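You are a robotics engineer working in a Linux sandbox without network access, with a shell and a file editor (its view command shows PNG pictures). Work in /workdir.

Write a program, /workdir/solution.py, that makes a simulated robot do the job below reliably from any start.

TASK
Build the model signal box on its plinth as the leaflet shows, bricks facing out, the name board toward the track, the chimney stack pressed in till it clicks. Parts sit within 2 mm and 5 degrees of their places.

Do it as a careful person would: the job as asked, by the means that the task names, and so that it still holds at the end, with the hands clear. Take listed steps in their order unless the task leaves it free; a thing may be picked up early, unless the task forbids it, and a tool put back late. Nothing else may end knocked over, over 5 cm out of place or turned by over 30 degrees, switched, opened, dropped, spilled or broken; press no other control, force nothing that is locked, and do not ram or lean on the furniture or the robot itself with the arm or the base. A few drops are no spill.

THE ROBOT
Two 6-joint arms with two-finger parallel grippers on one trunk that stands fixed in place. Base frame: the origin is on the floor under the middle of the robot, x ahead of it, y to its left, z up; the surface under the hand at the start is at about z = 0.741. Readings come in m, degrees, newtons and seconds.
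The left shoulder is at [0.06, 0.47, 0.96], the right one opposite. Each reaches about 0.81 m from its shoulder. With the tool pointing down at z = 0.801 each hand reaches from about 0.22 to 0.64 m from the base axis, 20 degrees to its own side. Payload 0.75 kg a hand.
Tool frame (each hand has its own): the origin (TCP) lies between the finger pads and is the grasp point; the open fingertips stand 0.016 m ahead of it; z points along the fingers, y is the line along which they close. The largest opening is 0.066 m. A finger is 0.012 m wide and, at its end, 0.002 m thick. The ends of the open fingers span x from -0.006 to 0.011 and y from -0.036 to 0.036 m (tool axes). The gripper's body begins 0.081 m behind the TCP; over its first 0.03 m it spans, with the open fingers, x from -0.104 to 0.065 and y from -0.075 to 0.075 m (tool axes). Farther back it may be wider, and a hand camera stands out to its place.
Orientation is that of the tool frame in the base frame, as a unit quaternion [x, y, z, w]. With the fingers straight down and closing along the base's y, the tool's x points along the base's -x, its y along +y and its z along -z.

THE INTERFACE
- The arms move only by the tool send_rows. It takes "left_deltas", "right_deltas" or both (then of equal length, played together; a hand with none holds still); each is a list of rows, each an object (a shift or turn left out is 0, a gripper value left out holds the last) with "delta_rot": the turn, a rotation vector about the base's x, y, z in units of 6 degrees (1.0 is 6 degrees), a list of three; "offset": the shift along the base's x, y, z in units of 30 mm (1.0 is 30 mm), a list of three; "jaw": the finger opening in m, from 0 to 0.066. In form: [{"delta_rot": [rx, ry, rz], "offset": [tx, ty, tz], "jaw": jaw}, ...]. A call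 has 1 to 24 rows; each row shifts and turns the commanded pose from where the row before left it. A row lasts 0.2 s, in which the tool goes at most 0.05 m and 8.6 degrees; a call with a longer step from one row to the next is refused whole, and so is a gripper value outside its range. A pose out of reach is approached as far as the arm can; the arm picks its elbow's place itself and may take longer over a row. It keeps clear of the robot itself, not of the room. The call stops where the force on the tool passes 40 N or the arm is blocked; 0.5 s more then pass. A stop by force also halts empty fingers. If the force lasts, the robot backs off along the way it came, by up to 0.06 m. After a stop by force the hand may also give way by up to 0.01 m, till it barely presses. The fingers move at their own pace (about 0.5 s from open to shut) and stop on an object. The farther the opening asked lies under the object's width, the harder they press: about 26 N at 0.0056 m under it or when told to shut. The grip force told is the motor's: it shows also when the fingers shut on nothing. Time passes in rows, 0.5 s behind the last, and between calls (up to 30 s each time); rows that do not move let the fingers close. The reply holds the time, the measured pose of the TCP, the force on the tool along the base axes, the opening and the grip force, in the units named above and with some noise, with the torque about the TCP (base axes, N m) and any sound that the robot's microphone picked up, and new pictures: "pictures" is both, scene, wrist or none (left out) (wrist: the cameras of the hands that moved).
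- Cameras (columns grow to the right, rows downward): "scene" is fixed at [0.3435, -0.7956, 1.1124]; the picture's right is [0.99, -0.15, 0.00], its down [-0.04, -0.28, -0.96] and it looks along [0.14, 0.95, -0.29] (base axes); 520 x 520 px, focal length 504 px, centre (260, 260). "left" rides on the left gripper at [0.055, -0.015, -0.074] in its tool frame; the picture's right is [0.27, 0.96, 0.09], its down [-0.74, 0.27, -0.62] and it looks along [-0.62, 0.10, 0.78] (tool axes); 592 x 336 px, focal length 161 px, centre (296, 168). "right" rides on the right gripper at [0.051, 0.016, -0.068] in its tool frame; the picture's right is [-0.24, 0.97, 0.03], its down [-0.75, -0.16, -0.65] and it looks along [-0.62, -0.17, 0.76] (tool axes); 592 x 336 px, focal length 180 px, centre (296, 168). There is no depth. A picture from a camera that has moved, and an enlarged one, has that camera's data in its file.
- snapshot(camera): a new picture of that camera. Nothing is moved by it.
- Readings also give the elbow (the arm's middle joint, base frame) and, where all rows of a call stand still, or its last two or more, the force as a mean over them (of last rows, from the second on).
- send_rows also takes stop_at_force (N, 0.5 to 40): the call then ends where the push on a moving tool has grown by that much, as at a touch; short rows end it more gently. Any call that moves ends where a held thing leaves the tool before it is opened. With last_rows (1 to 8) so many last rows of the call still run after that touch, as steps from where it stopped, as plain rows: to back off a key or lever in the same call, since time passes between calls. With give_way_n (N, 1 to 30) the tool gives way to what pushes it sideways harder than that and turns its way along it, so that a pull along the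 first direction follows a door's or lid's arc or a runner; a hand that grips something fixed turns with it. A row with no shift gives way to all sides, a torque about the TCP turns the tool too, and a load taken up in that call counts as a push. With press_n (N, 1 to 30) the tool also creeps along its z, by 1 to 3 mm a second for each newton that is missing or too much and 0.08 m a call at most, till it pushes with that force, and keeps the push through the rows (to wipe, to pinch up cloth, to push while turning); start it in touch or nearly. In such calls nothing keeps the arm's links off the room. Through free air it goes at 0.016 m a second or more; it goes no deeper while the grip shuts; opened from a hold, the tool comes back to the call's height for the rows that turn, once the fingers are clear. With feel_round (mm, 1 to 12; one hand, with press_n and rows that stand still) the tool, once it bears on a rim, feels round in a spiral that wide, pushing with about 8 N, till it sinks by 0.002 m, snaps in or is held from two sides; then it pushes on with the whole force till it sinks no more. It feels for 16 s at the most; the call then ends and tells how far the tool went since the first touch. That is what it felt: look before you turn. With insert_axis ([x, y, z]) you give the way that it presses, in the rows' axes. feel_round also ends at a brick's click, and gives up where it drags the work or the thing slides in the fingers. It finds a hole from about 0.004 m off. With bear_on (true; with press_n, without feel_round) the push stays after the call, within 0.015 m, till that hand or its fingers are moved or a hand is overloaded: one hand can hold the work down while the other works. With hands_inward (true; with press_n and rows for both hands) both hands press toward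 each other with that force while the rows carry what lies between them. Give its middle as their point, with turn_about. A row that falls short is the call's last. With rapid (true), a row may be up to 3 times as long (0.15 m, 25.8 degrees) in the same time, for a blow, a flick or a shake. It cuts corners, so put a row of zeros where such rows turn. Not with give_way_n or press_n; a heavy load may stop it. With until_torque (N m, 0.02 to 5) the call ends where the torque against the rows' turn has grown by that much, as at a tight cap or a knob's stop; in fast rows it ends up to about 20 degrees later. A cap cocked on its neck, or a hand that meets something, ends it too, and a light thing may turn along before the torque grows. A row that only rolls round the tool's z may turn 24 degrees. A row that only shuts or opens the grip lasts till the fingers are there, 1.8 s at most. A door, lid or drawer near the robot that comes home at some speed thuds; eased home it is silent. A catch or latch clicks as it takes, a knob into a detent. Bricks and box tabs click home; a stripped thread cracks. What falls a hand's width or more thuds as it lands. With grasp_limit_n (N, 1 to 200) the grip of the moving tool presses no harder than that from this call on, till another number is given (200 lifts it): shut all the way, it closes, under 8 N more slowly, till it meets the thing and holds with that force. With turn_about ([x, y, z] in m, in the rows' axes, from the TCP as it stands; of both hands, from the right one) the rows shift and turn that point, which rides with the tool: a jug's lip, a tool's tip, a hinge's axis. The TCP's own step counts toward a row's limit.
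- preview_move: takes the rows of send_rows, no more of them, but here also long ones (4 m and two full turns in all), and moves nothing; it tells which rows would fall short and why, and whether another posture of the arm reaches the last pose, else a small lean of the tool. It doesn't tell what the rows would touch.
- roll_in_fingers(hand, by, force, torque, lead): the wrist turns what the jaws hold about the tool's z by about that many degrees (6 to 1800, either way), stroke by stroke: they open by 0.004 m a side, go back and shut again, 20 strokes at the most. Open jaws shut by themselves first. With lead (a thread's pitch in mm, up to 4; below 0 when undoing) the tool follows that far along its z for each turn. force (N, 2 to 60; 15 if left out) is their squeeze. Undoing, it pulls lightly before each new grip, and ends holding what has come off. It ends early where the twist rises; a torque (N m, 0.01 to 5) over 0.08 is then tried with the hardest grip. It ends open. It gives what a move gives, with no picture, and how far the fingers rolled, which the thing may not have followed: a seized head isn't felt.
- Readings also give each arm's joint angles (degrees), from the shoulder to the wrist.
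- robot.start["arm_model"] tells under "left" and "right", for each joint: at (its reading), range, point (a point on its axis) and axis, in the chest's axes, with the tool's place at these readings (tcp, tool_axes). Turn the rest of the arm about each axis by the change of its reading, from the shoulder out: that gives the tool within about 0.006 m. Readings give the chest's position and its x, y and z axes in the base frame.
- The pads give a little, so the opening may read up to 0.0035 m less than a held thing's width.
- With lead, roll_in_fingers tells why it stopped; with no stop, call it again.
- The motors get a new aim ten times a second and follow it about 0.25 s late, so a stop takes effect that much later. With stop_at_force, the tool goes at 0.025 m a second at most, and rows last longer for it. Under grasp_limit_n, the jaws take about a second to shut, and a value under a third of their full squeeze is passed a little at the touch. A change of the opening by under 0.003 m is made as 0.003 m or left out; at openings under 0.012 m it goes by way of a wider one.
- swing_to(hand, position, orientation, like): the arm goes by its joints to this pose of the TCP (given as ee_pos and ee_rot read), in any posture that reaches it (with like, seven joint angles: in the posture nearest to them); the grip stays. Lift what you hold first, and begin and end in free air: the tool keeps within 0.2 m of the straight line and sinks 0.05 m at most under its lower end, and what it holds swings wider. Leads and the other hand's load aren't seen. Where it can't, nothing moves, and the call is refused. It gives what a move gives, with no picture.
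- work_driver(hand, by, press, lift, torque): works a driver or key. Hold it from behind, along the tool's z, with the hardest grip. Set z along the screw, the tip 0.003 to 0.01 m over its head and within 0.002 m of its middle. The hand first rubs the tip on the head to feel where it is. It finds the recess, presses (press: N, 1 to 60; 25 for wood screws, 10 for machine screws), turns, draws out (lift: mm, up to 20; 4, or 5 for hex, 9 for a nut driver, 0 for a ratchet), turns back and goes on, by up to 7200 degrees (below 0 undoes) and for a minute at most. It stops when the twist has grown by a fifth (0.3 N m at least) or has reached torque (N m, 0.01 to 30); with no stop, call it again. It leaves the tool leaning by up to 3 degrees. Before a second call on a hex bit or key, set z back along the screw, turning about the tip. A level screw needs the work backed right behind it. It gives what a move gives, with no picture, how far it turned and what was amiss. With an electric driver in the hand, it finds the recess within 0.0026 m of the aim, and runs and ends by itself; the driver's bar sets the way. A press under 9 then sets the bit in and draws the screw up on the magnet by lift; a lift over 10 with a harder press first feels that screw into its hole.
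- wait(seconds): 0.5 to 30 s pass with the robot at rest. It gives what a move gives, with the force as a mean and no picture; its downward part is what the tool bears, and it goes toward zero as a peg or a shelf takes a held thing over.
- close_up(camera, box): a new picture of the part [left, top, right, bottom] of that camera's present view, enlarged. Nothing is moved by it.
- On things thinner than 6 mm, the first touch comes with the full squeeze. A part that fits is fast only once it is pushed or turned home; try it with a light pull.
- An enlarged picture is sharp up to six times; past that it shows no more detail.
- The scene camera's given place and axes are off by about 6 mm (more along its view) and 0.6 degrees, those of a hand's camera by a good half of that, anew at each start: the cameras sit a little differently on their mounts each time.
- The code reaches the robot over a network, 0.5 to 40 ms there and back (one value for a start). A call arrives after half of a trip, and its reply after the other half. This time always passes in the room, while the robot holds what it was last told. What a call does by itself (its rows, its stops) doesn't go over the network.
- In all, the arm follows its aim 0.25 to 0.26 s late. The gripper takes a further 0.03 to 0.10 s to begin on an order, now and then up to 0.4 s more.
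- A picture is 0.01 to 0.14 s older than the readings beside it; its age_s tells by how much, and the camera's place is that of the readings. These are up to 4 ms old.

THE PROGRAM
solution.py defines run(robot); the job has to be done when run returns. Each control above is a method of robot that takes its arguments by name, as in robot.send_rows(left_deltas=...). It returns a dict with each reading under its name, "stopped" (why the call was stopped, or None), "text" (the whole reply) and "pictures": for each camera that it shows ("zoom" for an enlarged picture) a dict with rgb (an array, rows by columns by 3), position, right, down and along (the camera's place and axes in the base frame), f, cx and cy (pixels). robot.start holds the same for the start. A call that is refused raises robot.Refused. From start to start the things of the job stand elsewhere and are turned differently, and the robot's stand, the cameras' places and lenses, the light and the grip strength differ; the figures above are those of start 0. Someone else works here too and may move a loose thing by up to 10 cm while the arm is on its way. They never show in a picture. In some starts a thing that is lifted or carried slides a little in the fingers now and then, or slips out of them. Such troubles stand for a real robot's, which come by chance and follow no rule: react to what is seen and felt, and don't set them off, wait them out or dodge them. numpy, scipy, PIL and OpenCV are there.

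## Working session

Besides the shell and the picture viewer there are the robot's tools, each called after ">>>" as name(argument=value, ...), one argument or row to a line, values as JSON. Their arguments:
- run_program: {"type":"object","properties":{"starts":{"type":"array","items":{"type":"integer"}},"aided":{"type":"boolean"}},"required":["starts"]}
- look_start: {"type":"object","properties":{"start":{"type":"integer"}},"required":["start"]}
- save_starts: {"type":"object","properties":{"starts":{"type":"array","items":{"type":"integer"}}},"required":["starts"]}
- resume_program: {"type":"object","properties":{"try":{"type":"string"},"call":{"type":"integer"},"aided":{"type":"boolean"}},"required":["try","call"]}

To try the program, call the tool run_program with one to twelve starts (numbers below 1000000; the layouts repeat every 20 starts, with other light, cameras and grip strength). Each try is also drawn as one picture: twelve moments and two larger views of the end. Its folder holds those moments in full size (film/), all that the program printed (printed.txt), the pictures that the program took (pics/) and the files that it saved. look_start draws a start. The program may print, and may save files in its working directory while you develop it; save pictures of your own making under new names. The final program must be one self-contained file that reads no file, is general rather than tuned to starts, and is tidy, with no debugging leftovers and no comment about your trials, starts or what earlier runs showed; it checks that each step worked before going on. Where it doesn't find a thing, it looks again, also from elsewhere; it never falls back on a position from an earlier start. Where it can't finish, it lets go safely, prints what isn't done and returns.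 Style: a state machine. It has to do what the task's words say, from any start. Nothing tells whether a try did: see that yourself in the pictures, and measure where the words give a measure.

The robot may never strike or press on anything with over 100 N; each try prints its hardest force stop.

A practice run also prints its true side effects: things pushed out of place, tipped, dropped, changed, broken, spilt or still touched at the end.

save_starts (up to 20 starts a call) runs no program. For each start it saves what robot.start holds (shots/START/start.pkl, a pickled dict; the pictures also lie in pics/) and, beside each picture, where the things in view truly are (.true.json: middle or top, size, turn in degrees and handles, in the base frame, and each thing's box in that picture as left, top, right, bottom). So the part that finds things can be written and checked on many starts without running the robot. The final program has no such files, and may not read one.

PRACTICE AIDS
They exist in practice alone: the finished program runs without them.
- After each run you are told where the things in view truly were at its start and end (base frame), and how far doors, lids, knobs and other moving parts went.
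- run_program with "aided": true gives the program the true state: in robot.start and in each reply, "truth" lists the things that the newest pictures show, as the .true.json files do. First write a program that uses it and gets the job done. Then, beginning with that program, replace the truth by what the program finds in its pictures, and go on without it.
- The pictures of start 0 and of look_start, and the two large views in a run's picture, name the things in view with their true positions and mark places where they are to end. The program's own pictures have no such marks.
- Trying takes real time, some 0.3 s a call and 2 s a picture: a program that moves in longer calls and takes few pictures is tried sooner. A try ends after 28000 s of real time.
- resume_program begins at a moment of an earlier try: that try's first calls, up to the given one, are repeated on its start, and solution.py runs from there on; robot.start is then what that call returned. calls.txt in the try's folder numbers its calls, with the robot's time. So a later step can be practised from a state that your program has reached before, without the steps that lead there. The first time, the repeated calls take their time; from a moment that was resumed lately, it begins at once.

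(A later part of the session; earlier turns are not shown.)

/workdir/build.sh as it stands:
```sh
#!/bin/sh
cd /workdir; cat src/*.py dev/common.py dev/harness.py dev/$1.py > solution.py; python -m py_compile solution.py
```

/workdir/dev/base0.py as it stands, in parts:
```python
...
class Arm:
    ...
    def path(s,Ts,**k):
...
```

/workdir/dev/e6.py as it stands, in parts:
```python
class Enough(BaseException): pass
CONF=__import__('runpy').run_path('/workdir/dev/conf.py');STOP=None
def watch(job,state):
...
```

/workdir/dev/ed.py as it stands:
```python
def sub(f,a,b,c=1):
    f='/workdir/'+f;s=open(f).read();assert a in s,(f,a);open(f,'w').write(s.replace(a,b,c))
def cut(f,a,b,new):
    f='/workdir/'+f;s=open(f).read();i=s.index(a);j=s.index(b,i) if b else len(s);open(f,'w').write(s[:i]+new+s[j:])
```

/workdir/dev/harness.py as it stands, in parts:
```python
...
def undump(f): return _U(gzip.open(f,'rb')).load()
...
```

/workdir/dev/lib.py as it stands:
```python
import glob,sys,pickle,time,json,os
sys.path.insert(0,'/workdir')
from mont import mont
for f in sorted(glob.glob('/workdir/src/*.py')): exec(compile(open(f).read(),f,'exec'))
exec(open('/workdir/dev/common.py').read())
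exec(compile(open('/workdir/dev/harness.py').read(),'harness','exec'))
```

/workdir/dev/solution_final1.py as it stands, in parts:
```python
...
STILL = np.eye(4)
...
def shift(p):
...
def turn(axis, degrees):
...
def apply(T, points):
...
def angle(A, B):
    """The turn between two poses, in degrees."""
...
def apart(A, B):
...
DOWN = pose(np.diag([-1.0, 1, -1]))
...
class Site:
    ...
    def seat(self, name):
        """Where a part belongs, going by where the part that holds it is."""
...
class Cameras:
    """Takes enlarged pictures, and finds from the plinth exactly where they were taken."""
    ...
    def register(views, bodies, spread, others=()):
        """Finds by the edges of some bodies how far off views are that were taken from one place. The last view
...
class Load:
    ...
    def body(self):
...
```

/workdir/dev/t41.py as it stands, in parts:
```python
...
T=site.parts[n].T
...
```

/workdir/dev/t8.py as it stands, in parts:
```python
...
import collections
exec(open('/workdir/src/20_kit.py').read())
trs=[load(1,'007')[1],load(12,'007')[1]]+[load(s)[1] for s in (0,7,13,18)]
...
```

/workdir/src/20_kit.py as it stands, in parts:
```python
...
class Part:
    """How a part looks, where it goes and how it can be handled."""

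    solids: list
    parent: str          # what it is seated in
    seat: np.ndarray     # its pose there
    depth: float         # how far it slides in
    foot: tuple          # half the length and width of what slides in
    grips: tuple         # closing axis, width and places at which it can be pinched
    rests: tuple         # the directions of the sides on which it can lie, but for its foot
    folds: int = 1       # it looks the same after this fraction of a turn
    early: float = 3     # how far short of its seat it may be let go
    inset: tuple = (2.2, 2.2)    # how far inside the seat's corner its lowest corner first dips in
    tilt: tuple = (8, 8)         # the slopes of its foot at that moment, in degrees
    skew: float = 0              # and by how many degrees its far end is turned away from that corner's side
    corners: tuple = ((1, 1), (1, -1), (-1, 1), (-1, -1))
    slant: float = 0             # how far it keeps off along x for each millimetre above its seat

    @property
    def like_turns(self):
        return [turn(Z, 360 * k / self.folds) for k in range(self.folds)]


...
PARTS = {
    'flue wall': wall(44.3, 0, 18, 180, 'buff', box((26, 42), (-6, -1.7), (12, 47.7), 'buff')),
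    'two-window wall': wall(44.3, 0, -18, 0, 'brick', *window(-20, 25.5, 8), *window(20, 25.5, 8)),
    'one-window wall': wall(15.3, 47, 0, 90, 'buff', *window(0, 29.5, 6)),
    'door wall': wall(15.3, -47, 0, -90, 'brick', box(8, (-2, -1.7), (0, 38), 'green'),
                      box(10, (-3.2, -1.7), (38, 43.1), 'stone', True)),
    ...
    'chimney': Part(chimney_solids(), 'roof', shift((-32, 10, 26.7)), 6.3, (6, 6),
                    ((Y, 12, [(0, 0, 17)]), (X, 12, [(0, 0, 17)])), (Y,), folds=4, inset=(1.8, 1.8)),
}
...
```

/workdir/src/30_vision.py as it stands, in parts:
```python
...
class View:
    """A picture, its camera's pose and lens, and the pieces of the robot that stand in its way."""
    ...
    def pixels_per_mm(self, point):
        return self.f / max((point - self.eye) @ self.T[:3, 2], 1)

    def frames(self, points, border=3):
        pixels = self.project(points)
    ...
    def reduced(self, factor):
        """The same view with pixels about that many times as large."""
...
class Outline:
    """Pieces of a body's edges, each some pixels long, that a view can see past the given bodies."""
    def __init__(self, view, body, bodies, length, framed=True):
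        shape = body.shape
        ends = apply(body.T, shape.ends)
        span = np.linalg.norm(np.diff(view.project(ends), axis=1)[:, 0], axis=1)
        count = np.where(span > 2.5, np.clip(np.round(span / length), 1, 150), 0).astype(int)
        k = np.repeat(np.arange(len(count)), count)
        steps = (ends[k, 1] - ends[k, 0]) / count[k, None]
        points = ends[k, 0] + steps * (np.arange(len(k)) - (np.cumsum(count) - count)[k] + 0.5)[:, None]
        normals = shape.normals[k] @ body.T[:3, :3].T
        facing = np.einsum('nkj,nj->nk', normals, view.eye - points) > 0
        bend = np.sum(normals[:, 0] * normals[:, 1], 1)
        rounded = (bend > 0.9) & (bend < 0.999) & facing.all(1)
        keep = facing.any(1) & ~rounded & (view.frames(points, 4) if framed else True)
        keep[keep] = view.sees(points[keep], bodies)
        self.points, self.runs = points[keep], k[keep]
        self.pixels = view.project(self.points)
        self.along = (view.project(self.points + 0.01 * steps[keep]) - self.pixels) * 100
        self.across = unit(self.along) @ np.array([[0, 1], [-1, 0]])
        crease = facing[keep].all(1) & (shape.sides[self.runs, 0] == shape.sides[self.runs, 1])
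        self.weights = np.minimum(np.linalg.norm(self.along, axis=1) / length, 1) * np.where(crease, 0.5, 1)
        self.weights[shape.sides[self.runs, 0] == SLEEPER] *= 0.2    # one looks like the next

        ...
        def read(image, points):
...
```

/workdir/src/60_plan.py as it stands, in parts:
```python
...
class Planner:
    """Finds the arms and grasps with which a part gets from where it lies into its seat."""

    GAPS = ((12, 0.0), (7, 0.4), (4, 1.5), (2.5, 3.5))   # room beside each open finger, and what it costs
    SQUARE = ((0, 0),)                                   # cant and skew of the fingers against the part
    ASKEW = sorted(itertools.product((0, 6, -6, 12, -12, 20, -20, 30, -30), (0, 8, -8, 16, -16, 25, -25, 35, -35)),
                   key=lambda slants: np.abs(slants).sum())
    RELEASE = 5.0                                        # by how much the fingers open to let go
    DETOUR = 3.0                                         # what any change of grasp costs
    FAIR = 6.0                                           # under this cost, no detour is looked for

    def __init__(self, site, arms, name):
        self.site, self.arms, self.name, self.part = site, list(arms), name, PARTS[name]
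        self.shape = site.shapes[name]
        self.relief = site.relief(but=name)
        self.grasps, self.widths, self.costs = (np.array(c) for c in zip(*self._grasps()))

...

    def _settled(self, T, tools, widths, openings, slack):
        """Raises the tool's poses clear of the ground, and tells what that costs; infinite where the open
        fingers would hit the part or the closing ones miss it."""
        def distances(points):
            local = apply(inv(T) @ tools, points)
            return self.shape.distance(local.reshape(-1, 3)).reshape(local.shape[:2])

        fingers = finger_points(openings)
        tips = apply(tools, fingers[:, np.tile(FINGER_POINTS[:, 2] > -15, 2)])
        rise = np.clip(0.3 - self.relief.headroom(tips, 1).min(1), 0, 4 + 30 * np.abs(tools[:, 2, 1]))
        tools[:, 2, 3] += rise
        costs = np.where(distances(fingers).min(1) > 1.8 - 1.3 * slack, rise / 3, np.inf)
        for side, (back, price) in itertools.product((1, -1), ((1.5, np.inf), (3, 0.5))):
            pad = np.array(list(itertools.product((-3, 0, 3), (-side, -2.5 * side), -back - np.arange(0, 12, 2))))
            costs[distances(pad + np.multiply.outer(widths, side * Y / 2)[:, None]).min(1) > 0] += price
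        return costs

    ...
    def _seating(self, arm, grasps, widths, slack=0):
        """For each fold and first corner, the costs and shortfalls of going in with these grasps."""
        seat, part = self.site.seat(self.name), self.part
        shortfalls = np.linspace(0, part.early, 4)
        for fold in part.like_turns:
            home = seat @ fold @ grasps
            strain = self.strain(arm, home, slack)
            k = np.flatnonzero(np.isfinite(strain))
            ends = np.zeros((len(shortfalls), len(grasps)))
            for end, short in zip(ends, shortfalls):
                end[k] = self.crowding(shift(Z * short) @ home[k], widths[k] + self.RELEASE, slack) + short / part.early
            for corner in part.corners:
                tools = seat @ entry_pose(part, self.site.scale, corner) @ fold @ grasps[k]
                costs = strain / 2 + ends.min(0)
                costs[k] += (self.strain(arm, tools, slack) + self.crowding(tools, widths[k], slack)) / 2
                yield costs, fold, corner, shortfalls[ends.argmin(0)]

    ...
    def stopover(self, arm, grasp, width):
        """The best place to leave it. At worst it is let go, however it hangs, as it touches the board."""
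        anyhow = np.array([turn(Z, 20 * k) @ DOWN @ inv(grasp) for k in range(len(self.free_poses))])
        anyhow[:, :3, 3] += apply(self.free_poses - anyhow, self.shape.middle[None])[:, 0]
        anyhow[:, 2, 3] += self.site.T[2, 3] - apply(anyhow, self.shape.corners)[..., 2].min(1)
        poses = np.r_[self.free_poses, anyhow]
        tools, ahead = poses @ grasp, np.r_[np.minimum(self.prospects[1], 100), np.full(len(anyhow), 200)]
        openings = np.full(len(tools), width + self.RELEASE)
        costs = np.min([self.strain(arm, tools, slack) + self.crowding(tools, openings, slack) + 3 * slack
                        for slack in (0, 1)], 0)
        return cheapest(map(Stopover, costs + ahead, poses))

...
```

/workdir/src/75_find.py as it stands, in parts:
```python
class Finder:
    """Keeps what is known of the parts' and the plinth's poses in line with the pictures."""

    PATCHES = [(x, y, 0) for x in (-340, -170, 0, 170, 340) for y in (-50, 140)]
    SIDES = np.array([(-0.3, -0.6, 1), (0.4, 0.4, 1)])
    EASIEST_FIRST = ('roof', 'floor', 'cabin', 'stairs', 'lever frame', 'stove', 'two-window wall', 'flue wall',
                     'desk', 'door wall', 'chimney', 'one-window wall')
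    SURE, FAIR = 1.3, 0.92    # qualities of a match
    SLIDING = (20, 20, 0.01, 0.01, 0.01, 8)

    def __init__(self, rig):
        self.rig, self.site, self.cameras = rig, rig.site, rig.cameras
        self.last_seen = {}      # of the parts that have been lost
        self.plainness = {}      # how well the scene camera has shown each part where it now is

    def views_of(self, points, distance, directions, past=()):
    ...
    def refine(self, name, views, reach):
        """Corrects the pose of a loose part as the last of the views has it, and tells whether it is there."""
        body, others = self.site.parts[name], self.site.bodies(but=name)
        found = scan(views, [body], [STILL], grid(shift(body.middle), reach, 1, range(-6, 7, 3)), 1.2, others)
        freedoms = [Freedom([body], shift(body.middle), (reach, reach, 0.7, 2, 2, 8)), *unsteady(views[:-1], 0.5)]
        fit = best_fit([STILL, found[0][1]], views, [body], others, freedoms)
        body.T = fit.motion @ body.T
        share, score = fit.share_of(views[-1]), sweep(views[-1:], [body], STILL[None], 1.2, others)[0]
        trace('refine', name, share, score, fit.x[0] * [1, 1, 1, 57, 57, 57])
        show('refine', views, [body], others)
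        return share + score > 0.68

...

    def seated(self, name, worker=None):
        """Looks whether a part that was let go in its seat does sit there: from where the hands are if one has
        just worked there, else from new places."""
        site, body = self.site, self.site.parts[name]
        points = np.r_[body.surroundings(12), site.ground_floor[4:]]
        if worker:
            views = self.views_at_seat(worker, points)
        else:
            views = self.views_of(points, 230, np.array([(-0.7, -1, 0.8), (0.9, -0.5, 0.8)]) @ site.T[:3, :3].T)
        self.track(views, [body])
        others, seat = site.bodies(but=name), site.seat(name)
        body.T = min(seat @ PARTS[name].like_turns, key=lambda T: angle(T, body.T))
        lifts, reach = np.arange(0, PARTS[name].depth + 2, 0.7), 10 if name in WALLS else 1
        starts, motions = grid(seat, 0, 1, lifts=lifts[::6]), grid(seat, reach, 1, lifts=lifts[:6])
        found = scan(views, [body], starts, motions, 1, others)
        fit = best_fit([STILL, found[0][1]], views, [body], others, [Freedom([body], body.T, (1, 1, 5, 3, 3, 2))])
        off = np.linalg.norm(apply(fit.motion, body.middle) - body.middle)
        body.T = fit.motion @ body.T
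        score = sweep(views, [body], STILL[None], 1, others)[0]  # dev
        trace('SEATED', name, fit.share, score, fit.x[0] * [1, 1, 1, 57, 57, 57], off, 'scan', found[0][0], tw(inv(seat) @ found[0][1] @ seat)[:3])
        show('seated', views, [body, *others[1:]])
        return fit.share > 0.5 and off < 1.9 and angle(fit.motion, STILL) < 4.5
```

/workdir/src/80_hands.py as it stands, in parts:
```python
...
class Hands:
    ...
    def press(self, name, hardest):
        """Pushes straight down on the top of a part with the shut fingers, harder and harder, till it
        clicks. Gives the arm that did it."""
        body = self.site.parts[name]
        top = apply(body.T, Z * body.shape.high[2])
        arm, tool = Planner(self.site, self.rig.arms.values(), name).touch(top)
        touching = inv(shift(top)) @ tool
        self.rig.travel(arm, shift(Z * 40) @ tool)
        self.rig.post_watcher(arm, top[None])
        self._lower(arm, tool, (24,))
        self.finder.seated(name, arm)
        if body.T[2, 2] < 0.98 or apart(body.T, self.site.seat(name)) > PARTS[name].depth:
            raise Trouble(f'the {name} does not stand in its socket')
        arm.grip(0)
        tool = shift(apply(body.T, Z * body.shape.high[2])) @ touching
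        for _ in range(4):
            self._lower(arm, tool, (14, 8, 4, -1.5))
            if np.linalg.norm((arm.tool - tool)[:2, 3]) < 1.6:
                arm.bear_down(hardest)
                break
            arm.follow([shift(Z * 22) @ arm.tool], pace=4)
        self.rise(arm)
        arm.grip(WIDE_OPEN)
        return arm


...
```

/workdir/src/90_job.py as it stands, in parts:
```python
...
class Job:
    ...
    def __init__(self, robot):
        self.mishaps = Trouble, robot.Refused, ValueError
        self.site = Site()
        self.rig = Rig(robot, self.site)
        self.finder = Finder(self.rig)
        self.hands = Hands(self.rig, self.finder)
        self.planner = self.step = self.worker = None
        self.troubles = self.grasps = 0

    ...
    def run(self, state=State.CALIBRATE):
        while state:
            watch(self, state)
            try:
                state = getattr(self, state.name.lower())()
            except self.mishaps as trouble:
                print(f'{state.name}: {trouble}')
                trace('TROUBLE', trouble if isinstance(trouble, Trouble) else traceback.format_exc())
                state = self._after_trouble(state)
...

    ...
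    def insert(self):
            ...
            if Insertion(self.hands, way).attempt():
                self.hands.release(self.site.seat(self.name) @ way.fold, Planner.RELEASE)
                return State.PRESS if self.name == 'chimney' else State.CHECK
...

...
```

```bash
cd /workdir; grep -h "SEATED" runs/0{23,24,29,30,31}_*/trace.txt | sed -E 's/.*SEATED ([a-z -]+) (0\.[0-9]+) (-?[0-9]\.[0-9]+).*/\2 \3 \1/' | awk '{print $1+$2,$0}' | sort -n | head -8
cat > /tmp/e.py <<'E'
import sys;sys.path.insert(0,'/workdir/dev')
from ed import *
f='src/75_find.py'
sub(f,'''    def seated(self, name, worker=None):
        """Looks whether a part that was let go in its seat does sit there: from where the hands are if one has
        just worked there, else from new places."""''','''    def seated(self, name, worker=None, millimetres=1.9, degrees=4.5):
        """Looks whether a part that was let go in its seat sits there that exactly: from where the hands are if one
        has just worked there, else from new places."""''')
sub(f,"others)[0]  # dev\n","others)[0]\n")
sub(f,"return fit.share > 0.5 and off < 1.9 and angle(fit.motion, STILL) < 4.5","return fit.share + score > 0.62 and off < millimetres and angle(fit.motion, STILL) < degrees")
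f='src/80_hands.py'
sub(f,"""        self.finder.seated(name, arm)
        if body.T[2, 2] < 0.98 or apart(body.T, self.site.seat(name)) > PARTS[name].depth:
""","""        if not self.finder.seated(name, arm, PARTS[name].depth, 11):
""")
f='src/20_kit.py'
sub(f,"    inset: tuple =","    release: float = 5   # and by how much the fingers then open\n    inset: tuple =")
sub(f,"(Y,), folds=4, inset=(1.8, 1.8)),","(Y,), folds=4, release=24, inset=(1.8, 1.8)),")
f='src/60_plan.py'
sub(f,"    RELEASE = 5.0                                        # by how much the fingers open to let go\n","")
sub(f,"""            ends = np.zeros((len(shortfalls), len(grasps)))
""","""            ends, openings = np.zeros((len(shortfalls), len(grasps))), widths[k] + part.release
""")
sub(f,"widths[k] + self.RELEASE, slack)","openings, slack)")
sub(f,"width + self.RELEASE)","width + Part.release)")
sub('src/90_job.py',"Planner.RELEASE)","PARTS[self.name].release)")
E
python /tmp/e.py; python dev/final.py | grep -v UNDEF; cd dev; export OMP_NUM_THREADS=1; for r in 031_start61 031_start62 031_start58 029_start30; do python t41.py $(ls ../runs/$r/k*INSPECT.pkl | tail -1); grep "===== chimney" ../runs/$r/trace.txt | tail -1; done; cd ..;  grep close_up runs/032_start70/calls.txt | awk '$1>1020 {printf "%s ", $1}'; python dev/pp.py 032_start70 1030 1105 7 140
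```

```text
0.67 0.51 0.16 two-window wall
0.71 0.56 0.15 chimney
0.83 0.61 0.22 flue wall
0.87 0.62 0.25 stairs
0.92 0.71 0.21 flue wall
0.93 0.63 0.30 flue wall
0.96 0.64 0.32 flue wall
0.97 0.59 0.38 two-window wall
once: ['__lt__', 'carry', 'check', 'finish', 'give_up', 'insert', 'recover']
never loaded: [] ['__init__', '__lt__', 'carry', 'check', 'finish', 'give_up', 'insert', 'recover']
2685 lines; long: 0
chimney 3.0208919831625325 11.369490382222336 35.36949038222234 40.99551271020095 0.4196181297302246
#1196 ===== chimney left 3.08 lean 41.98 cant -0.27 [0.00 1.41 14.69]
chimney 0.40259034446321734 11.316834509296271 35.31683450929627 0.010490003906326224 0.43523359298706055
#1243 ===== chimney left 0.41 lean 7.39 cant -0.13 [0.00 0.78 10.08]
chimney 2.954823813839907 11.067106939610023 35.06710693961002 33.40172651119612 0.45950961112976074
#1172 ===== chimney left 3.36 lean 28.46 cant 0.14 [0.00 -1.73 14.68]
chimney 0.2993010296108738 11.095195957607434 35.09519595760743 7.5149758123558765 0.45226597785949707
#1430 ===== chimney right 0.34 lean 6.92 cant 0.68 [-0.78 0.00 9.77]
1021 1022 1023 1028 1029 1030 1035 1036 1037 1038 1041 1046 1050 1053 1058 1059 1060 1061 1064 1069 1074 1075 1076 1079 1084 1085 1087 1090 1093 1096 1105 1106 1107 1108 1114 1115 1116 1126 1127 1128 1131 1132 1133 1144 1145 1146 502 502
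26
```

View /tmp/a.png

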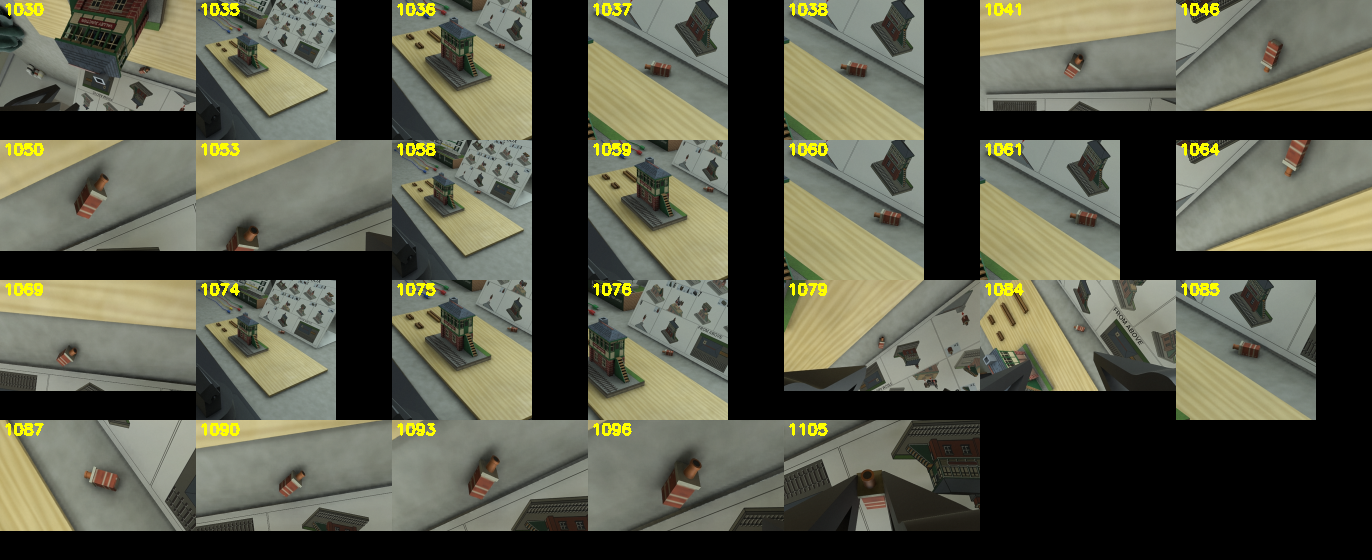

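```bash
cd /workdir; cat > /tmp/e.py <<'E'
import sys;sys.path.insert(0,'/workdir/dev')
from ed import *
f='src/75_find.py'
sub(f,"fit.share + score > 0.62","fit.share + score > self.FAINT")
sub(f,"return share + score > 0.68","return share + score > self.FAINT")
sub(f,"SURE, FAIR = 1.3, 0.92 ","SURE, FAIR, FAINT = 1.3, 0.92, 0.68 ")
E
python /tmp/e.py; python dev/final.py | grep -v UNDEF
```

```text
once: ['__lt__', 'carry', 'check', 'finish', 'give_up', 'insert', 'recover']
never loaded: [] ['__init__', '__lt__', 'carry', 'check', 'finish', 'give_up', 'insert', 'recover']
2685 lines; long: 0
```

```bash
cd /workdir; python dev/final.py | tail -1; cp solution.py dev/solution_final2.py; grep -c "FAINT" solution.py; grep -n "release" solution.py
```

```text
2685 lines; long: 0
3
422:    release: float = 5   # and by how much the fingers then open
469:                    ((Y, 12, [(0, 0, 17)]), (X, 12, [(0, 0, 17)])), (Y,), folds=4, release=24, inset=(1.8, 1.8)),
1505:            ends, openings = np.zeros((len(shortfalls), len(grasps))), widths[k] + part.release
1588:        openings = np.full(len(tools), width + Part.release)
2341:    def release(self, T, gap):
2356:        self.release(T, 8)
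2639:                self.hands.release(self.site.seat(self.name) @ way.fold, PARTS[self.name].release)
```

>>> run_program(
  starts=[71,72,73,74,75,76],
)

```text
start 71: the program crashed; ended at 2475 s after 1271 calls; force stops 0; side effects: sb stack is still touched; picture: runs/034_start71/film.png
truly, at the start (base frame, m): two-window wall middle [0.497, 0.103, 0.767], turned -92.0 degrees; flue wall middle [0.426, 0.092, 0.767], turned -92.0 degrees; door wall middle [0.351, 0.135, 0.767], turned -92.0 degrees; one-window wall middle [0.334, 0.066, 0.767], turned -87.0 degrees; socketed floor middle [0.536, -0.201, 0.751], turned 122.0 degrees; lever frame middle [0.543, -0.379, 0.76], turned -56.0 degrees; model stove middle [0.332, -0.252, 0.763], turned -64.0 degrees; model desk middle [0.524, -0.398, 0.755], turned -70.0 degrees; glazed cabin middle [0.505, -0.312, 0.768], turned 87.0 degrees; slate roof middle [0.391, -0.304, 0.759], turned -46.0 degrees; green stair unit middle [0.469, -0.398, 0.772], turned 119.0 degrees; brick chimney stack middle [0.289, -0.224, 0.75], turned 67.0 degrees; signal box plinth middle [0.372, -0.135, 0.774], turned -92.0 degrees; signal box kit board middle [0.414, -0.137, 0.742], turned -92.0 degrees; blue plug middle [0.502, 0.277, 0.739], turned 88.0 degrees; red plug middle [0.578, 0.274, 0.739], turned 88.0 degrees
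truly, at the end (base frame, m): two-window wall middle [0.37, -0.114, 0.78], turned -92.0 degrees; flue wall middle [0.409, -0.115, 0.78], turned 88.0 degrees; door wall middle [0.39, -0.068, 0.78], turned 178.0 degrees; one-window wall middle [0.387, -0.161, 0.78], turned -2.0 degrees; socketed floor middle [0.39, -0.115, 0.806], turned -92.0 degrees; lever frame middle [0.381, -0.109, 0.825], turned -92.0 degrees; model stove middle [0.4, -0.084, 0.827], turned -1.0 degrees; model desk middle [0.399, -0.129, 0.82], turned -92.0 degrees; glazed cabin middle [0.39, -0.115, 0.832], turned -92.0 degrees; slate roof middle [0.39, -0.115, 0.867], turned -92.0 degrees; green stair unit middle [0.387, -0.191, 0.779], turned -92.0 degrees; brick chimney stack middle [0.402, -0.084, 0.895], turned 179.0 degrees; signal box plinth middle [0.375, -0.136, 0.774], turned -92.0 degrees; signal box kit board middle [0.414, -0.137, 0.742], turned -92.0 degrees; signal box leaflet middle [0.735, -0.133, 0.856], turned -89.0 degrees; red plug middle [0.578, 0.274, 0.739], turned 88.0 degrees
INSERT: it is not clear how the flue wall lies in the fingers
INSERT: it is not clear how the flue wall lies in the fingers
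In place: flue wall
In place: two-window wall
In place: one-window wall
In place: door wall
In place: floor
In place: stairs
In place: desk
In place: stove
In place: lever frame
In place: cabin
In place: roof
Traceback (most recent call last):
  File "solution.py", line 2685, in run
    Job(robot).run()
    ~~~~~~~~~~~~~~^^
  File "solution.py", line 2555, in run
    state = getattr(self, state.name.lower())()
  File "solution.py", line 2638, in insert
    if Insertion(self.hands, way).attempt():
       ~~~~~~~~~~~~~~~~~~~~~~~~~~~~~~~~~~^^
  File "solution.py", line 2455, in attempt
    if self._land() and self._slide_in() and self._sink():
                                             ~~~~~~~~~~^^
  File "solution.py", line 2499, in _sink
    self.hands.measure_at_seat()
    ~~~~~~~~~~~~~~~~~~~~~~~~~~^^
  File "solution.py", line 2337, in measure_at_seat
    self.finder.track(views, [load.body])
    ~~~~~~~~~~~~~~~~~^^^^^^^^^^^^^^^^^^^^
  File "solution.py", line 2165, in track
    anew = self.cameras.register([view], site.building, (4, 0.7), others)
  File "solution.py", line 1256, in register
    start = scan(views[-1:], bodies[:1], starts, grid(facing(middle, ray), 14, 1), 1.5, [*bodies, *others])[0][1]
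            ~~~~^^^^^^^^^^^^^^^^^^^^^^^^^^^^^^^^^^^^^^^^^^^^^^^^^^^^^^^^^^^^^^^^^^^^^^^^^^^^^^^^^^^^^^^^^^^
  File "solution.py", line 727, in scan
    scores = sweep(views, [body.moved(start) for body in bodies], motions, step, others)
  File "solution.py", line 706, in sweep
    edges = np.einsum('nmk,nk->m', read(view.grain, outline.points), wanted.astype(np.float32))
                                   ~~~~^^^^^^^^^^^^^^^^^^^^^^^^^^^^
  File "solution.py", line 696, in read
    return cv2.remap(image, u / w, v / w, cv2.INTER_LINEAR)
           ~~~~~~~~~^^^^^^^^^^^^^^^^^^^^^^^^^^^^^^^^^^^^^^^
cv2.error: OpenCV(4.12.0) /io/opencv/modules/imgproc/src/imgwarp.cpp:1713: error: (-215:Assertion failed) dst.cols < SHRT_MAX && dst.rows < SHRT_MAX && src.cols < SHRT_MAX && src.rows < SHRT_MAX in function 'remap'

start 72: the program ran to its end; ended at 2336 s after 1216 calls; force stops 0; side effects: none; picture: runs/034_start72/film.png
truly, at the start (base frame, m): two-window wall middle [0.512, 0.227, 0.775], turned -90.0 degrees; flue wall middle [0.445, 0.227, 0.775], turned -90.0 degrees; door wall middle [0.372, 0.265, 0.775], turned -90.0 degrees; one-window wall middle [0.372, 0.19, 0.775], turned -90.0 degrees; socketed floor middle [0.522, 0.0, 0.76], turned 130.0 degrees; lever frame middle [0.313, -0.086, 0.769], turned 162.0 degrees; model stove middle [0.593, -0.267, 0.761], turned -44.0 degrees; model desk middle [0.274, -0.265, 0.754], turned 116.0 degrees; glazed cabin middle [0.562, -0.135, 0.776], turned -48.0 degrees; slate roof middle [0.408, -0.209, 0.768], turned 149.0 degrees; green stair unit middle [0.522, -0.233, 0.78], turned 21.0 degrees; brick chimney stack middle [0.325, 0.237, 0.759], turned -138.0 degrees; signal box plinth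 middle [0.402, 0.007, 0.782], turned -90.0 degrees; signal box kit board middle [0.443, 0.007, 0.752], turned -90.0 degrees; blue plug middle [0.513, 0.424, 0.749], turned 90.0 degrees
truly, at the end (base frame, m): two-window wall middle [0.397, 0.031, 0.788], turned -91.0 degrees; flue wall middle [0.434, 0.03, 0.788], turned 89.0 degrees; door wall middle [0.416, 0.075, 0.788], turned 179.0 degrees; one-window wall middle [0.413, -0.014, 0.788], turned -1.0 degrees; socketed floor middle [0.416, 0.03, 0.813], turned -91.0 degrees; lever frame middle [0.407, 0.035, 0.831], turned -91.0 degrees; model stove middle [0.425, 0.059, 0.834], turned -1.0 degrees; glazed cabin middle [0.416, 0.029, 0.838], turned -91.0 degrees; slate roof middle [0.416, 0.029, 0.872], turned -91.0 degrees; green stair unit middle [0.413, -0.043, 0.788], turned -92.0 degrees; brick chimney stack middle [0.426, 0.059, 0.897], turned 179.0 degrees
In place: flue wall
In place: two-window wall
In place: one-window wall
In place: door wall
In place: floor
In place: stairs
In place: desk
In place: stove
In place: lever frame
In place: cabin
In place: roof
In place: chimney
The signal box is built.

start 73: the program ran to its end; ended at 2284 s after 1250 calls; force stops 0; side effects: none; picture: runs/034_start73/film.png
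truly, at the start (base frame, m): two-window wall middle [0.486, 0.281, 0.765], turned -85.0 degrees; flue wall middle [0.418, 0.274, 0.765], turned -85.0 degrees; door wall middle [0.34, 0.305, 0.765], turned -85.0 degrees; one-window wall middle [0.333, 0.247, 0.765], turned -80.0 degrees; socketed floor middle [0.539, 0.019, 0.75], turned -45.0 degrees; lever frame middle [0.538, -0.065, 0.759], turned -112.0 degrees; model stove middle [0.298, -0.106, 0.751], turned 168.0 degrees; model desk middle [0.293, -0.013, 0.744], turned -54.0 degrees; glazed cabin middle [0.526, 0.165, 0.766], turned -140.0 degrees; slate roof middle [0.452, -0.138, 0.758], turned 11.0 degrees; green stair unit middle [0.54, -0.218, 0.77], turned -11.0 degrees; brick chimney stack middle [0.53, 0.296, 0.749], turned -88.0 degrees; signal box plinth middle [0.396, 0.047, 0.772], turned -85.0 degrees; signal box kit board middle [0.437, 0.051, 0.741], turned -85.0 degrees; blue plug middle [0.467, 0.473, 0.738], turned 95.0 degrees; red plug middle [0.543, 0.48, 0.738], turned 95.0 degrees
truly, at the end (base frame, m): two-window wall middle [0.39, 0.067, 0.779], turned -85.0 degrees; flue wall middle [0.428, 0.071, 0.779], turned 95.0 degrees; door wall middle [0.405, 0.115, 0.779], turned -175.0 degrees; one-window wall middle [0.413, 0.024, 0.779], turned 5.0 degrees; socketed floor middle [0.408, 0.069, 0.804], turned -85.0 degrees; lever frame middle [0.398, 0.074, 0.822], turned -85.0 degrees; model stove middle [0.414, 0.1, 0.825], turned -86.0 degrees; model desk middle [0.418, 0.057, 0.817], turned -85.0 degrees; glazed cabin middle [0.409, 0.069, 0.829], turned -85.0 degrees; slate roof middle [0.409, 0.068, 0.863], turned -85.0 degrees; green stair unit middle [0.415, -0.004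, 0.778], turned -85.0 degrees; brick chimney stack middle [0.416, 0.1, 0.889], turned -172.0 degrees
In place: flue wall
In place: two-window wall
In place: one-window wall
In place: door wall
PICK: the floor is no longer where it was
In place: floor
In place: stairs
In place: desk
In place: stove
In place: lever frame
In place: cabin
In place: roof
In place: chimney
The signal box is built.

start 74: the program ran to its end; ended at 3162 s after 1584 calls; force stops 0; side effects: none; picture: runs/034_start74/film.png
truly, at the start (base frame, m): two-window wall middle [0.553, 0.177, 0.768], turned -83.0 degrees; flue wall middle [0.483, 0.169, 0.768], turned -83.0 degrees; door wall middle [0.403, 0.198, 0.768], turned -83.0 degrees; one-window wall middle [0.434, 0.118, 0.768], turned -83.0 degrees; socketed floor middle [0.602, 0.238, 0.752], turned 141.0 degrees; lever frame middle [0.376, -0.026, 0.762], turned 128.0 degrees; model stove middle [0.584, -0.292, 0.764], turned 137.0 degrees; model desk middle [0.396, -0.25, 0.757], turned -40.0 degrees; glazed cabin middle [0.597, -0.078, 0.769], turned -74.0 degrees; slate roof middle [0.535, -0.26, 0.761], turned -109.0 degrees; green stair unit middle [0.625, -0.315, 0.773], turned 34.0 degrees; brick chimney stack middle [0.611, 0.042, 0.751], turned 88.0 degrees; signal box plinth middle [0.467, -0.064, 0.775], turned -83.0 degrees; signal box kit board middle [0.509, -0.059, 0.744], turned -83.0 degrees; blue plug middle [0.528, 0.364, 0.74], turned 97.0 degrees; yellow plug middle [0.561, 0.412, 0.74], turned 97.0 degrees
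truly, at the end (base frame, m): two-window wall middle [0.46, -0.042, 0.781], turned -83.0 degrees; flue wall middle [0.498, -0.038, 0.781], turned 97.0 degrees; door wall middle [0.473, 0.007, 0.781], turned -173.0 degrees; one-window wall middle [0.484, -0.086, 0.781], turned 6.0 degrees; socketed floor middle [0.478, -0.04, 0.807], turned -83.0 degrees; lever frame middle [0.468, -0.035, 0.826], turned -83.0 degrees; model stove middle [0.483, -0.007, 0.828], turned 97.0 degrees; model desk middle [0.489, -0.052, 0.821], turned 97.0 degrees; glazed cabin middle [0.478, -0.04, 0.833], turned -83.0 degrees; slate roof middle [0.478, -0.041, 0.868], turned -83.0 degrees; green stair unit middle [0.488, -0.115, 0.781], turned -83.0 degrees; brick chimney stack middle [0.484, -0.008, 0.895], turned 97.0 degrees
In place: flue wall
In place: two-window wall
INSERT: the one-window wall does not go in
In place: one-window wall
In place: door wall
In place: floor
In place: stairs
In place: desk
In place: stove
In place: lever frame
PICK: the cabin is no longer where it was
INSPECT: the cabin is not where it was
In place: cabin
In place: roof
In place: chimney
The signal box is built.

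start 75: the program crashed; ended at 2069 s after 1123 calls; force stops 0; side effects: sb stack is still touched; picture: runs/034_start75/film.png
truly, at the start (base frame, m): two-window wall middle [0.437, 0.238, 0.769], turned -100.0 degrees; flue wall middle [0.388, 0.237, 0.769], turned -91.0 degrees; door wall middle [0.316, 0.276, 0.769], turned -91.0 degrees; one-window wall middle [0.314, 0.201, 0.769], turned -91.0 degrees; socketed floor middle [0.497, 0.02, 0.754], turned 160.0 degrees; lever frame middle [0.224, 0.018, 0.757], turned 153.0 degrees; model stove middle [0.535, -0.241, 0.755], turned 133.0 degrees; model desk middle [0.316, -0.15, 0.758], turned -22.0 degrees; glazed cabin middle [0.459, -0.109, 0.77], turned -59.0 degrees; slate roof middle [0.389, -0.162, 0.762], turned 87.0 degrees; green stair unit middle [0.454, -0.236, 0.774], turned -36.0 degrees; brick chimney stack middle [0.459, 0.128, 0.753], turned -168.0 degrees; signal box plinth middle [0.341, 0.019, 0.775], turned -91.0 degrees; signal box kit board middle [0.381, 0.018, 0.746], turned -91.0 degrees; signal box leaflet middle [0.682, -0.006, 0.87], turned -92.0 degrees; blue plug middle [0.46, 0.433, 0.743], turned 89.0 degrees
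truly, at the end (base frame, m): two-window wall middle [0.335, 0.036, 0.782], turned -91.0 degrees; flue wall middle [0.371, 0.036, 0.782], turned 89.0 degrees; door wall middle [0.354, 0.081, 0.782], turned 179.0 degrees; one-window wall middle [0.351, -0.008, 0.782], turned -1.0 degrees; socketed floor middle [0.353, 0.036, 0.806], turned -92.0 degrees; lever frame middle [0.344, 0.042, 0.824], turned -92.0 degrees; model stove middle [0.362, 0.065, 0.826], turned 178.0 degrees; model desk middle [0.361, 0.022, 0.819], turned -91.0 degrees; glazed cabin middle [0.353, 0.035, 0.831], turned -92.0 degrees; slate roof middle [0.353, 0.035, 0.864], turned -91.0 degrees; green stair unit middle [0.35, -0.037, 0.781], turned -91.0 degrees; brick chimney stack middle [0.365, 0.063, 0.891], turned 179.0 degrees; signal box plinth middle [0.34, 0.016, 0.775], turned -91.0 degrees; signal box kit board middle [0.381, 0.018, 0.746], turned -91.0 degrees; signal box leaflet middle [0.682, -0.006, 0.87], turned -92.0 degrees; blue plug middle [0.46, 0.433, 0.743], turned 89.0 degrees
In place: flue wall
In place: two-window wall
In place: one-window wall
In place: door wall
In place: floor
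In place: stairs
In place: desk
In place: stove
In place: lever frame
In place: cabin
In place: roof
Traceback (most recent call last):
  File "solution.py", line 2685, in run
    Job(robot).run()
    ~~~~~~~~~~~~~~^^
  File "solution.py", line 2555, in run
    state = getattr(self, state.name.lower())()
  File "solution.py", line 2638, in insert
    if Insertion(self.hands, way).attempt():
       ~~~~~~~~~~~~~~~~~~~~~~~~~~~~~~~~~~^^
  File "solution.py", line 2455, in attempt
    if self._land() and self._slide_in() and self._sink():
                        ~~~~~~~~~~~~~~^^
  File "solution.py", line 2483, in _slide_in
    self.hands.measure_at_seat()
    ~~~~~~~~~~~~~~~~~~~~~~~~~~^^
  File "solution.py", line 2337, in measure_at_seat
    self.finder.track(views, [load.body])
    ~~~~~~~~~~~~~~~~~^^^^^^^^^^^^^^^^^^^^
  File "solution.py", line 2165, in track
    anew = self.cameras.register([view], site.building, (4, 0.7), others)
  File "solution.py", line 1256, in register
    start = scan(views[-1:], bodies[:1], starts, grid(facing(middle, ray), 14, 1), 1.5, [*bodies, *others])[0][1]
            ~~~~^^^^^^^^^^^^^^^^^^^^^^^^^^^^^^^^^^^^^^^^^^^^^^^^^^^^^^^^^^^^^^^^^^^^^^^^^^^^^^^^^^^^^^^^^^^
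  File "solution.py", line 727, in scan
    scores = sweep(views, [body.moved(start) for body in bodies], motions, step, others)
  File "solution.py", line 706, in sweep
    edges = np.einsum('nmk,nk->m', read(view.grain, outline.points), wanted.astype(np.float32))
                                   ~~~~^^^^^^^^^^^^^^^^^^^^^^^^^^^^
  File "solution.py", line 696, in read
    return cv2.remap(image, u / w, v / w, cv2.INTER_LINEAR)
           ~~~~~~~~~^^^^^^^^^^^^^^^^^^^^^^^^^^^^^^^^^^^^^^^
cv2.error: OpenCV(4.12.0) /io/opencv/modules/imgproc/src/imgwarp.cpp:1713: error: (-215:Assertion failed) dst.cols < SHRT_MAX && dst.rows < SHRT_MAX && src.cols < SHRT_MAX && src.rows < SHRT_MAX in function 'remap'

start 76: the program ran to its end; ended at 2465 s after 1243 calls; force stops 0; side effects: none; picture: runs/034_start76/film.png
truly, at the start (base frame, m): two-window wall middle [0.508, 0.29, 0.783], turned -86.0 degrees; flue wall middle [0.44, 0.285, 0.782], turned -86.0 degrees; door wall middle [0.364, 0.317, 0.783], turned -86.0 degrees; one-window wall middle [0.382, 0.249, 0.783], turned -95.0 degrees; socketed floor middle [0.576, -0.068, 0.768], turned -79.0 degrees; lever frame middle [0.383, -0.151, 0.777], turned -134.0 degrees; model stove middle [0.441, -0.202, 0.779], turned 154.0 degrees; model desk middle [0.291, 0.002, 0.762], turned -115.0 degrees; glazed cabin middle [0.573, 0.223, 0.784], turned -100.0 degrees; slate roof middle [0.468, -0.093, 0.776], turned -146.0 degrees; green stair unit middle [0.528, -0.187, 0.787], turned -152.0 degrees; brick chimney stack middle [0.273, 0.154, 0.756], turned 75.0 degrees; signal box plinth middle [0.414, 0.062, 0.789], turned -86.0 degrees; signal box kit board middle [0.454, 0.065, 0.759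], turned -86.0 degrees; blue plug middle [0.494, 0.486, 0.756], turned 94.0 degrees; red plug middle [0.57, 0.491, 0.756], turned 94.0 degrees
truly, at the end (base frame, m): two-window wall middle [0.413, 0.076, 0.796], turned -88.0 degrees; flue wall middle [0.45, 0.077, 0.796], turned 92.0 degrees; door wall middle [0.429, 0.122, 0.796], turned -178.0 degrees; one-window wall middle [0.433, 0.031, 0.796], turned 2.0 degrees; socketed floor middle [0.432, 0.076, 0.82], turned -88.0 degrees; lever frame middle [0.423, 0.081, 0.839], turned -88.0 degrees; model stove middle [0.439, 0.106, 0.841], turned -88.0 degrees; model desk middle [0.441, 0.063, 0.834], turned -88.0 degrees; glazed cabin middle [0.432, 0.076, 0.846], turned -88.0 degrees; slate roof middle [0.432, 0.076, 0.879], turned -88.0 degrees; green stair unit middle [0.434, 0.004, 0.795], turned -88.0 degrees; brick chimney stack middle [0.44, 0.106, 0.905], turned 93.0 degrees
In place: flue wall
In place: two-window wall
In place: one-window wall
In place: door wall
In place: floor
In place: stairs
In place: desk
In place: stove
In place: lever frame
In place: cabin
In place: roof
In place: chimney
The signal box is built.
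```

```bash
cd /workdir
cat > dev/t52.py <<'E'
from lib import *
job,_=undump(sorted(glob.glob('../runs/031_start61/k*PRESS.pkl'))[0]);site=job.site;arm=job.rig.arms['left']
rng=np.random.default_rng(0);worst=[];top=site.seat('chimney')[:3,3]+Z*15
for i in range(1500):
    tool=shift(top)@turn(Z,rng.uniform(0,360))@turn(Y,rng.uniform(-85,85))@DOWN;z=rng.uniform(1,6);T=tool@arm.mount
    q=apply(inv(T),top);v=View('left',np.zeros((336,592,3),np.uint8),161*z,np.array([296,168])-q[:2]/q[2]*161*z*rng.uniform(0,1),T)
    b=site.plinth;s=v.pixels_per_mm(b.middle)
    if not v.frames(b.middle,-.5*b.shape.radius*s): continue
    w=v.reduced(1.5*s/2);worst.append((len(Outline(w,b,site.building,max(3.,b.shape.radius*w.pixels_per_mm(b.middle)/6),False).points),round(s,1),round(z,1),tuple(w.size.tolist())))
print(len(worst),sorted(worst)[-4:],sorted(worst,key=lambda w:w[3])[:2])
E
cd dev; export OMP_NUM_THREADS=1; python t52.py; cd ..; cat > /tmp/e.py <<'E'
import sys;sys.path.insert(0,'/workdir/dev')
from ed import *
sub('src/30_vision.py',"(view.frames(points, 4) if framed else True)","view.frames(points, 4 if framed else -view.size.min())")
f='src/90_job.py'
sub(f,"        self.mishaps = Trouble, robot.Refused, ValueError\n","")
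sub(f,"except self.mishaps as trouble:","except Exception as trouble:    # whatever it is, the hands must not be left at the work")
E
python /tmp/e.py; cd dev; python t52.py; cd ..; grep close_up runs/034_start71/calls.txt | awk '$1>200 && $1<420 {printf "%s ", $1}'
```

```text
958 [(1685, np.float64(3.3), 1.4, (209, 119)), (1717, np.float64(3.8), 1.3, (209, 119)), (2059, np.float64(3.1), 1.1, (296, 168)), (2163, np.float64(2.5), 1.1, (296, 168))] [(538, np.float64(4.5), 5.1, (148, 84)), (199, np.float64(4.6), 6.0, (148, 84))]
958 [(788, np.float64(1.4), 1.3, (592, 336)), (802, np.float64(1.8), 1.2, (419, 238)), (817, np.float64(1.4), 1.0, (592, 336)), (823, np.float64(1.6), 1.2, (419, 238))] [(216, np.float64(4.5), 5.1, (148, 84)), (100, np.float64(4.6), 6.0, (148, 84))]
203 208 209 214 219 222 223 224 225 226 227 228 229 230 231 232 233 234 235 236 239 242 248 251 261 262 263 264 271 272 273 277 278 279 280 288 289 290 294 295 296 297 301 302 307 317 318 319 320 322 323 327 338 339 340 341 347 348 349 360 361 362 365 366 367 375 376 377 382 383 384 389 390 391 392 393 394 395 396 397 398 399 400 401 402 405 410 416 419 
```

```bash
cd /workdir; cat > dev/t52.py <<'E'
from lib import *
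job,_=undump(sorted(glob.glob('../runs/031_start61/k*PRESS.pkl'))[0]);site=job.site;arm=job.rig.arms['left']
if len(sys.argv)>1:
    G={'__name__':'__main__'};exec(open(sys.argv[1]).read(),G);View,Cameras=G['View'],G['Cameras']
rng=np.random.default_rng(0);top=site.seat('chimney')[:3,3]+Z*15;n=bad=0
while n<40:
    tool=shift(top)@turn(Z,rng.uniform(0,360))@turn(Y,rng.uniform(-85,85))@DOWN;z=rng.uniform(1,6);T=tool@arm.mount
    if abs(apply(inv(T),site.plinth.middle)[2]-10)>25: continue
    v=View('left',rng.integers(0,255,(336,592,3),np.uint8),161*z,np.array([296.,168]),T);n+=1
    try: Cameras.register([v],site.building,(4,.7))
    except cv2.error: bad+=1
print(n,'errors',bad)
E
cat > /tmp/e.py <<'E'
import sys;sys.path.insert(0,'/workdir/dev')
from ed import *
sub('src/30_vision.py',"@ self.T[:3, 2], 1)\n\n    def frames","@ self.T[:3, 2], 30)\n\n    def frames")
E
python /tmp/e.py; cd dev; export OMP_NUM_THREADS=1; python t52.py solution_final2.py; python t52.py; cd ..; python dev/pp.py 034_start71 248 350 7 140
```

```text
40 errors 9
40 errors 0
550 550
37
```

View /tmp/a.png

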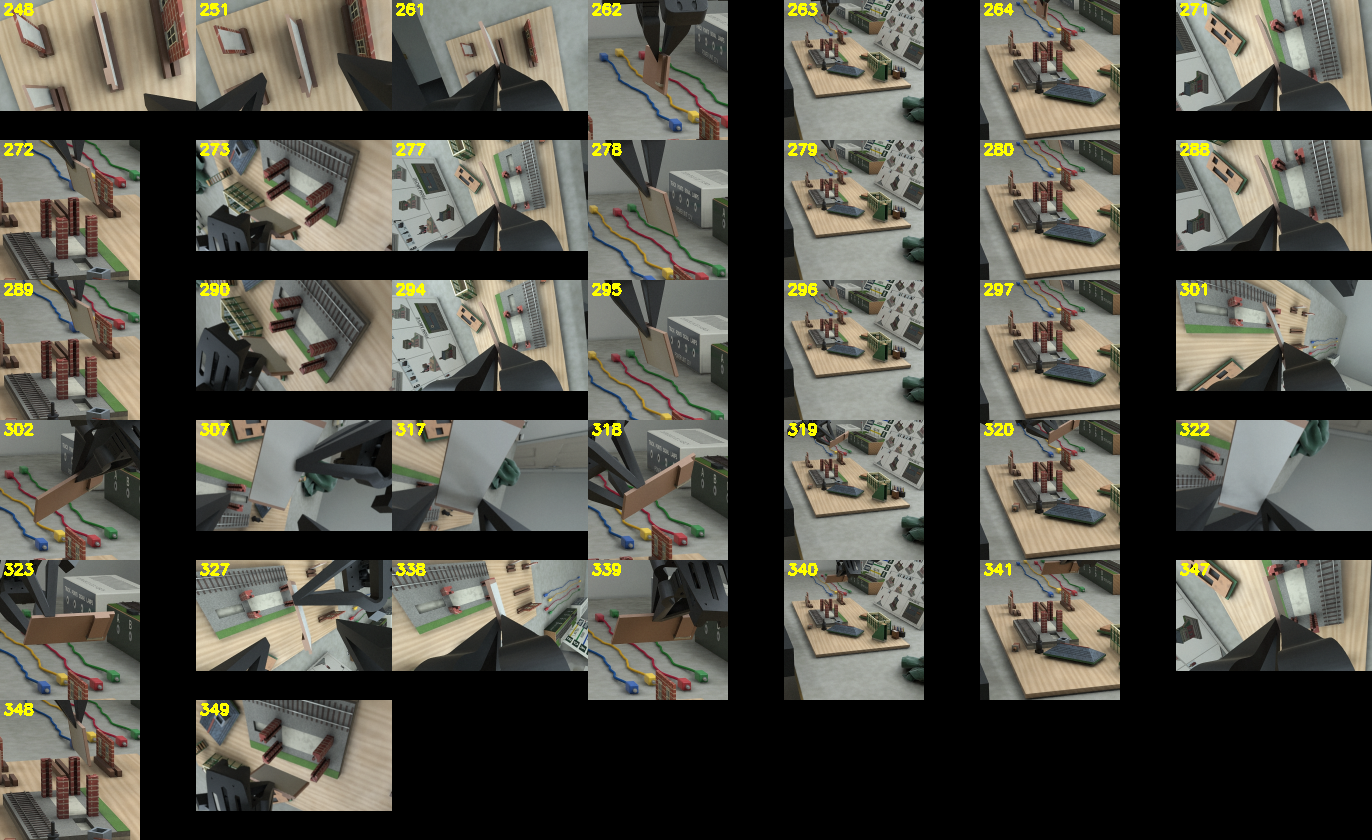

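```bash
cd /workdir; ./build.sh e6; for f in runs/0{24,29,30,31}_*/trace.txt; do awk -v f=$(echo $f|cut -d/ -f2) '/STATE/ {s=$3" "$4} $2=="measure" && $3<0.62 {print $3,f,s,$0}' $f; done | sort -n | cut -c1-140 | head -40
```

```text
0.50 029_start30 INSERT chimney #1402 measure 0.50 [0.31 0.82 0.45] 0.26 [-1.29 -0.49 0.46 0.36 0.53 -2.93]
0.50 029_start30 RECOVER chimney #1380 measure 0.50 [0.46 0.59] 0.09 [-0.25 -0.51 -0.23 -2.05 -2.55 -0.88]
0.54 029_start30 INSERT chimney #1315 measure 0.54 [0.56 0.66 0.10] 0.13 [-1.13 -1.98 0.13 -0.81 -0.35 1.45]
0.54 029_start30 INSERT chimney #1332 measure 0.54 [0.52 0.77 0.14] 0.21 [0.44 -0.77 -0.08 0.77 -0.60 0.63]
0.55 029_start30 INSERT chimney #1392 measure 0.55 [0.48 0.54 0.65] 0.27 [-1.78 -2.76 -0.32 -1.32 -0.49 -4.86]
0.57 029_start30 INSERT chimney #1308 measure 0.57 [0.50 0.67 0.00] 0.18 [-0.07 0.27 -0.99 -0.19 -0.41 0.58]
0.58 029_start30 INSERT chimney #1345 measure 0.58 [0.50 0.47 0.80] 0.25 [0.03 -1.35 -1.86 0.61 -0.16 2.40]
0.58 029_start30 INSERT chimney #1356 measure 0.58 [0.50 0.54 0.74] 0.28 [-0.42 0.19 0.24 0.01 0.35 0.84]
0.58 030_start42 SET_DOWN stove #927 measure 0.58 [0.55 0.66] 0.35 [-0.04 -0.49 0.00 -0.79 -0.61 -0.24]
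0.59 029_start30 INSERT chimney #1237 measure 0.59 [0.57 0.66 0.46] 0.24 [-1.49 -2.26 0.45 1.75 -0.76 -6.48]
0.59 029_start30 INSERT chimney #1374 measure 0.59 [0.47 0.69 0.74] 0.33 [0.39 0.13 0.05 -0.71 -0.03 2.30]
0.59 029_start34 INSERT one-window #507 measure 0.59 [0.37 0.92 0.34] 0.38 [-0.14 -0.02 -0.05 0.09 0.55 0.44]
0.60 029_start30 INSERT chimney #1467 measure 0.60 [0.65 0.54 0.33] 0.09 [0.50 0.19 0.13 -0.07 -0.08 2.02]
0.61 029_start30 INSERT chimney #1325 measure 0.61 [0.58 0.72 0.32] 0.29 [-0.28 -0.58 -1.09 2.33 -0.71 -2.79]
0.61 029_start34 INSERT stove #1078 measure 0.61 [0.63 0.55 0.56] 0.61 [-0.00 -0.08 -0.01 -0.08 0.04 0.01]
0.61 029_start34 INSERT stove #1172 measure 0.61 [0.63 0.42 0.53] 0.37 [-0.98 -1.80 0.28 0.18 0.12 1.35]
0.61 029_start34 PICK chimney #1551 measure 0.61 [0.53 0.70] 0.27 [-0.28 -1.46 1.71 0.17 -0.56 0.54]
```

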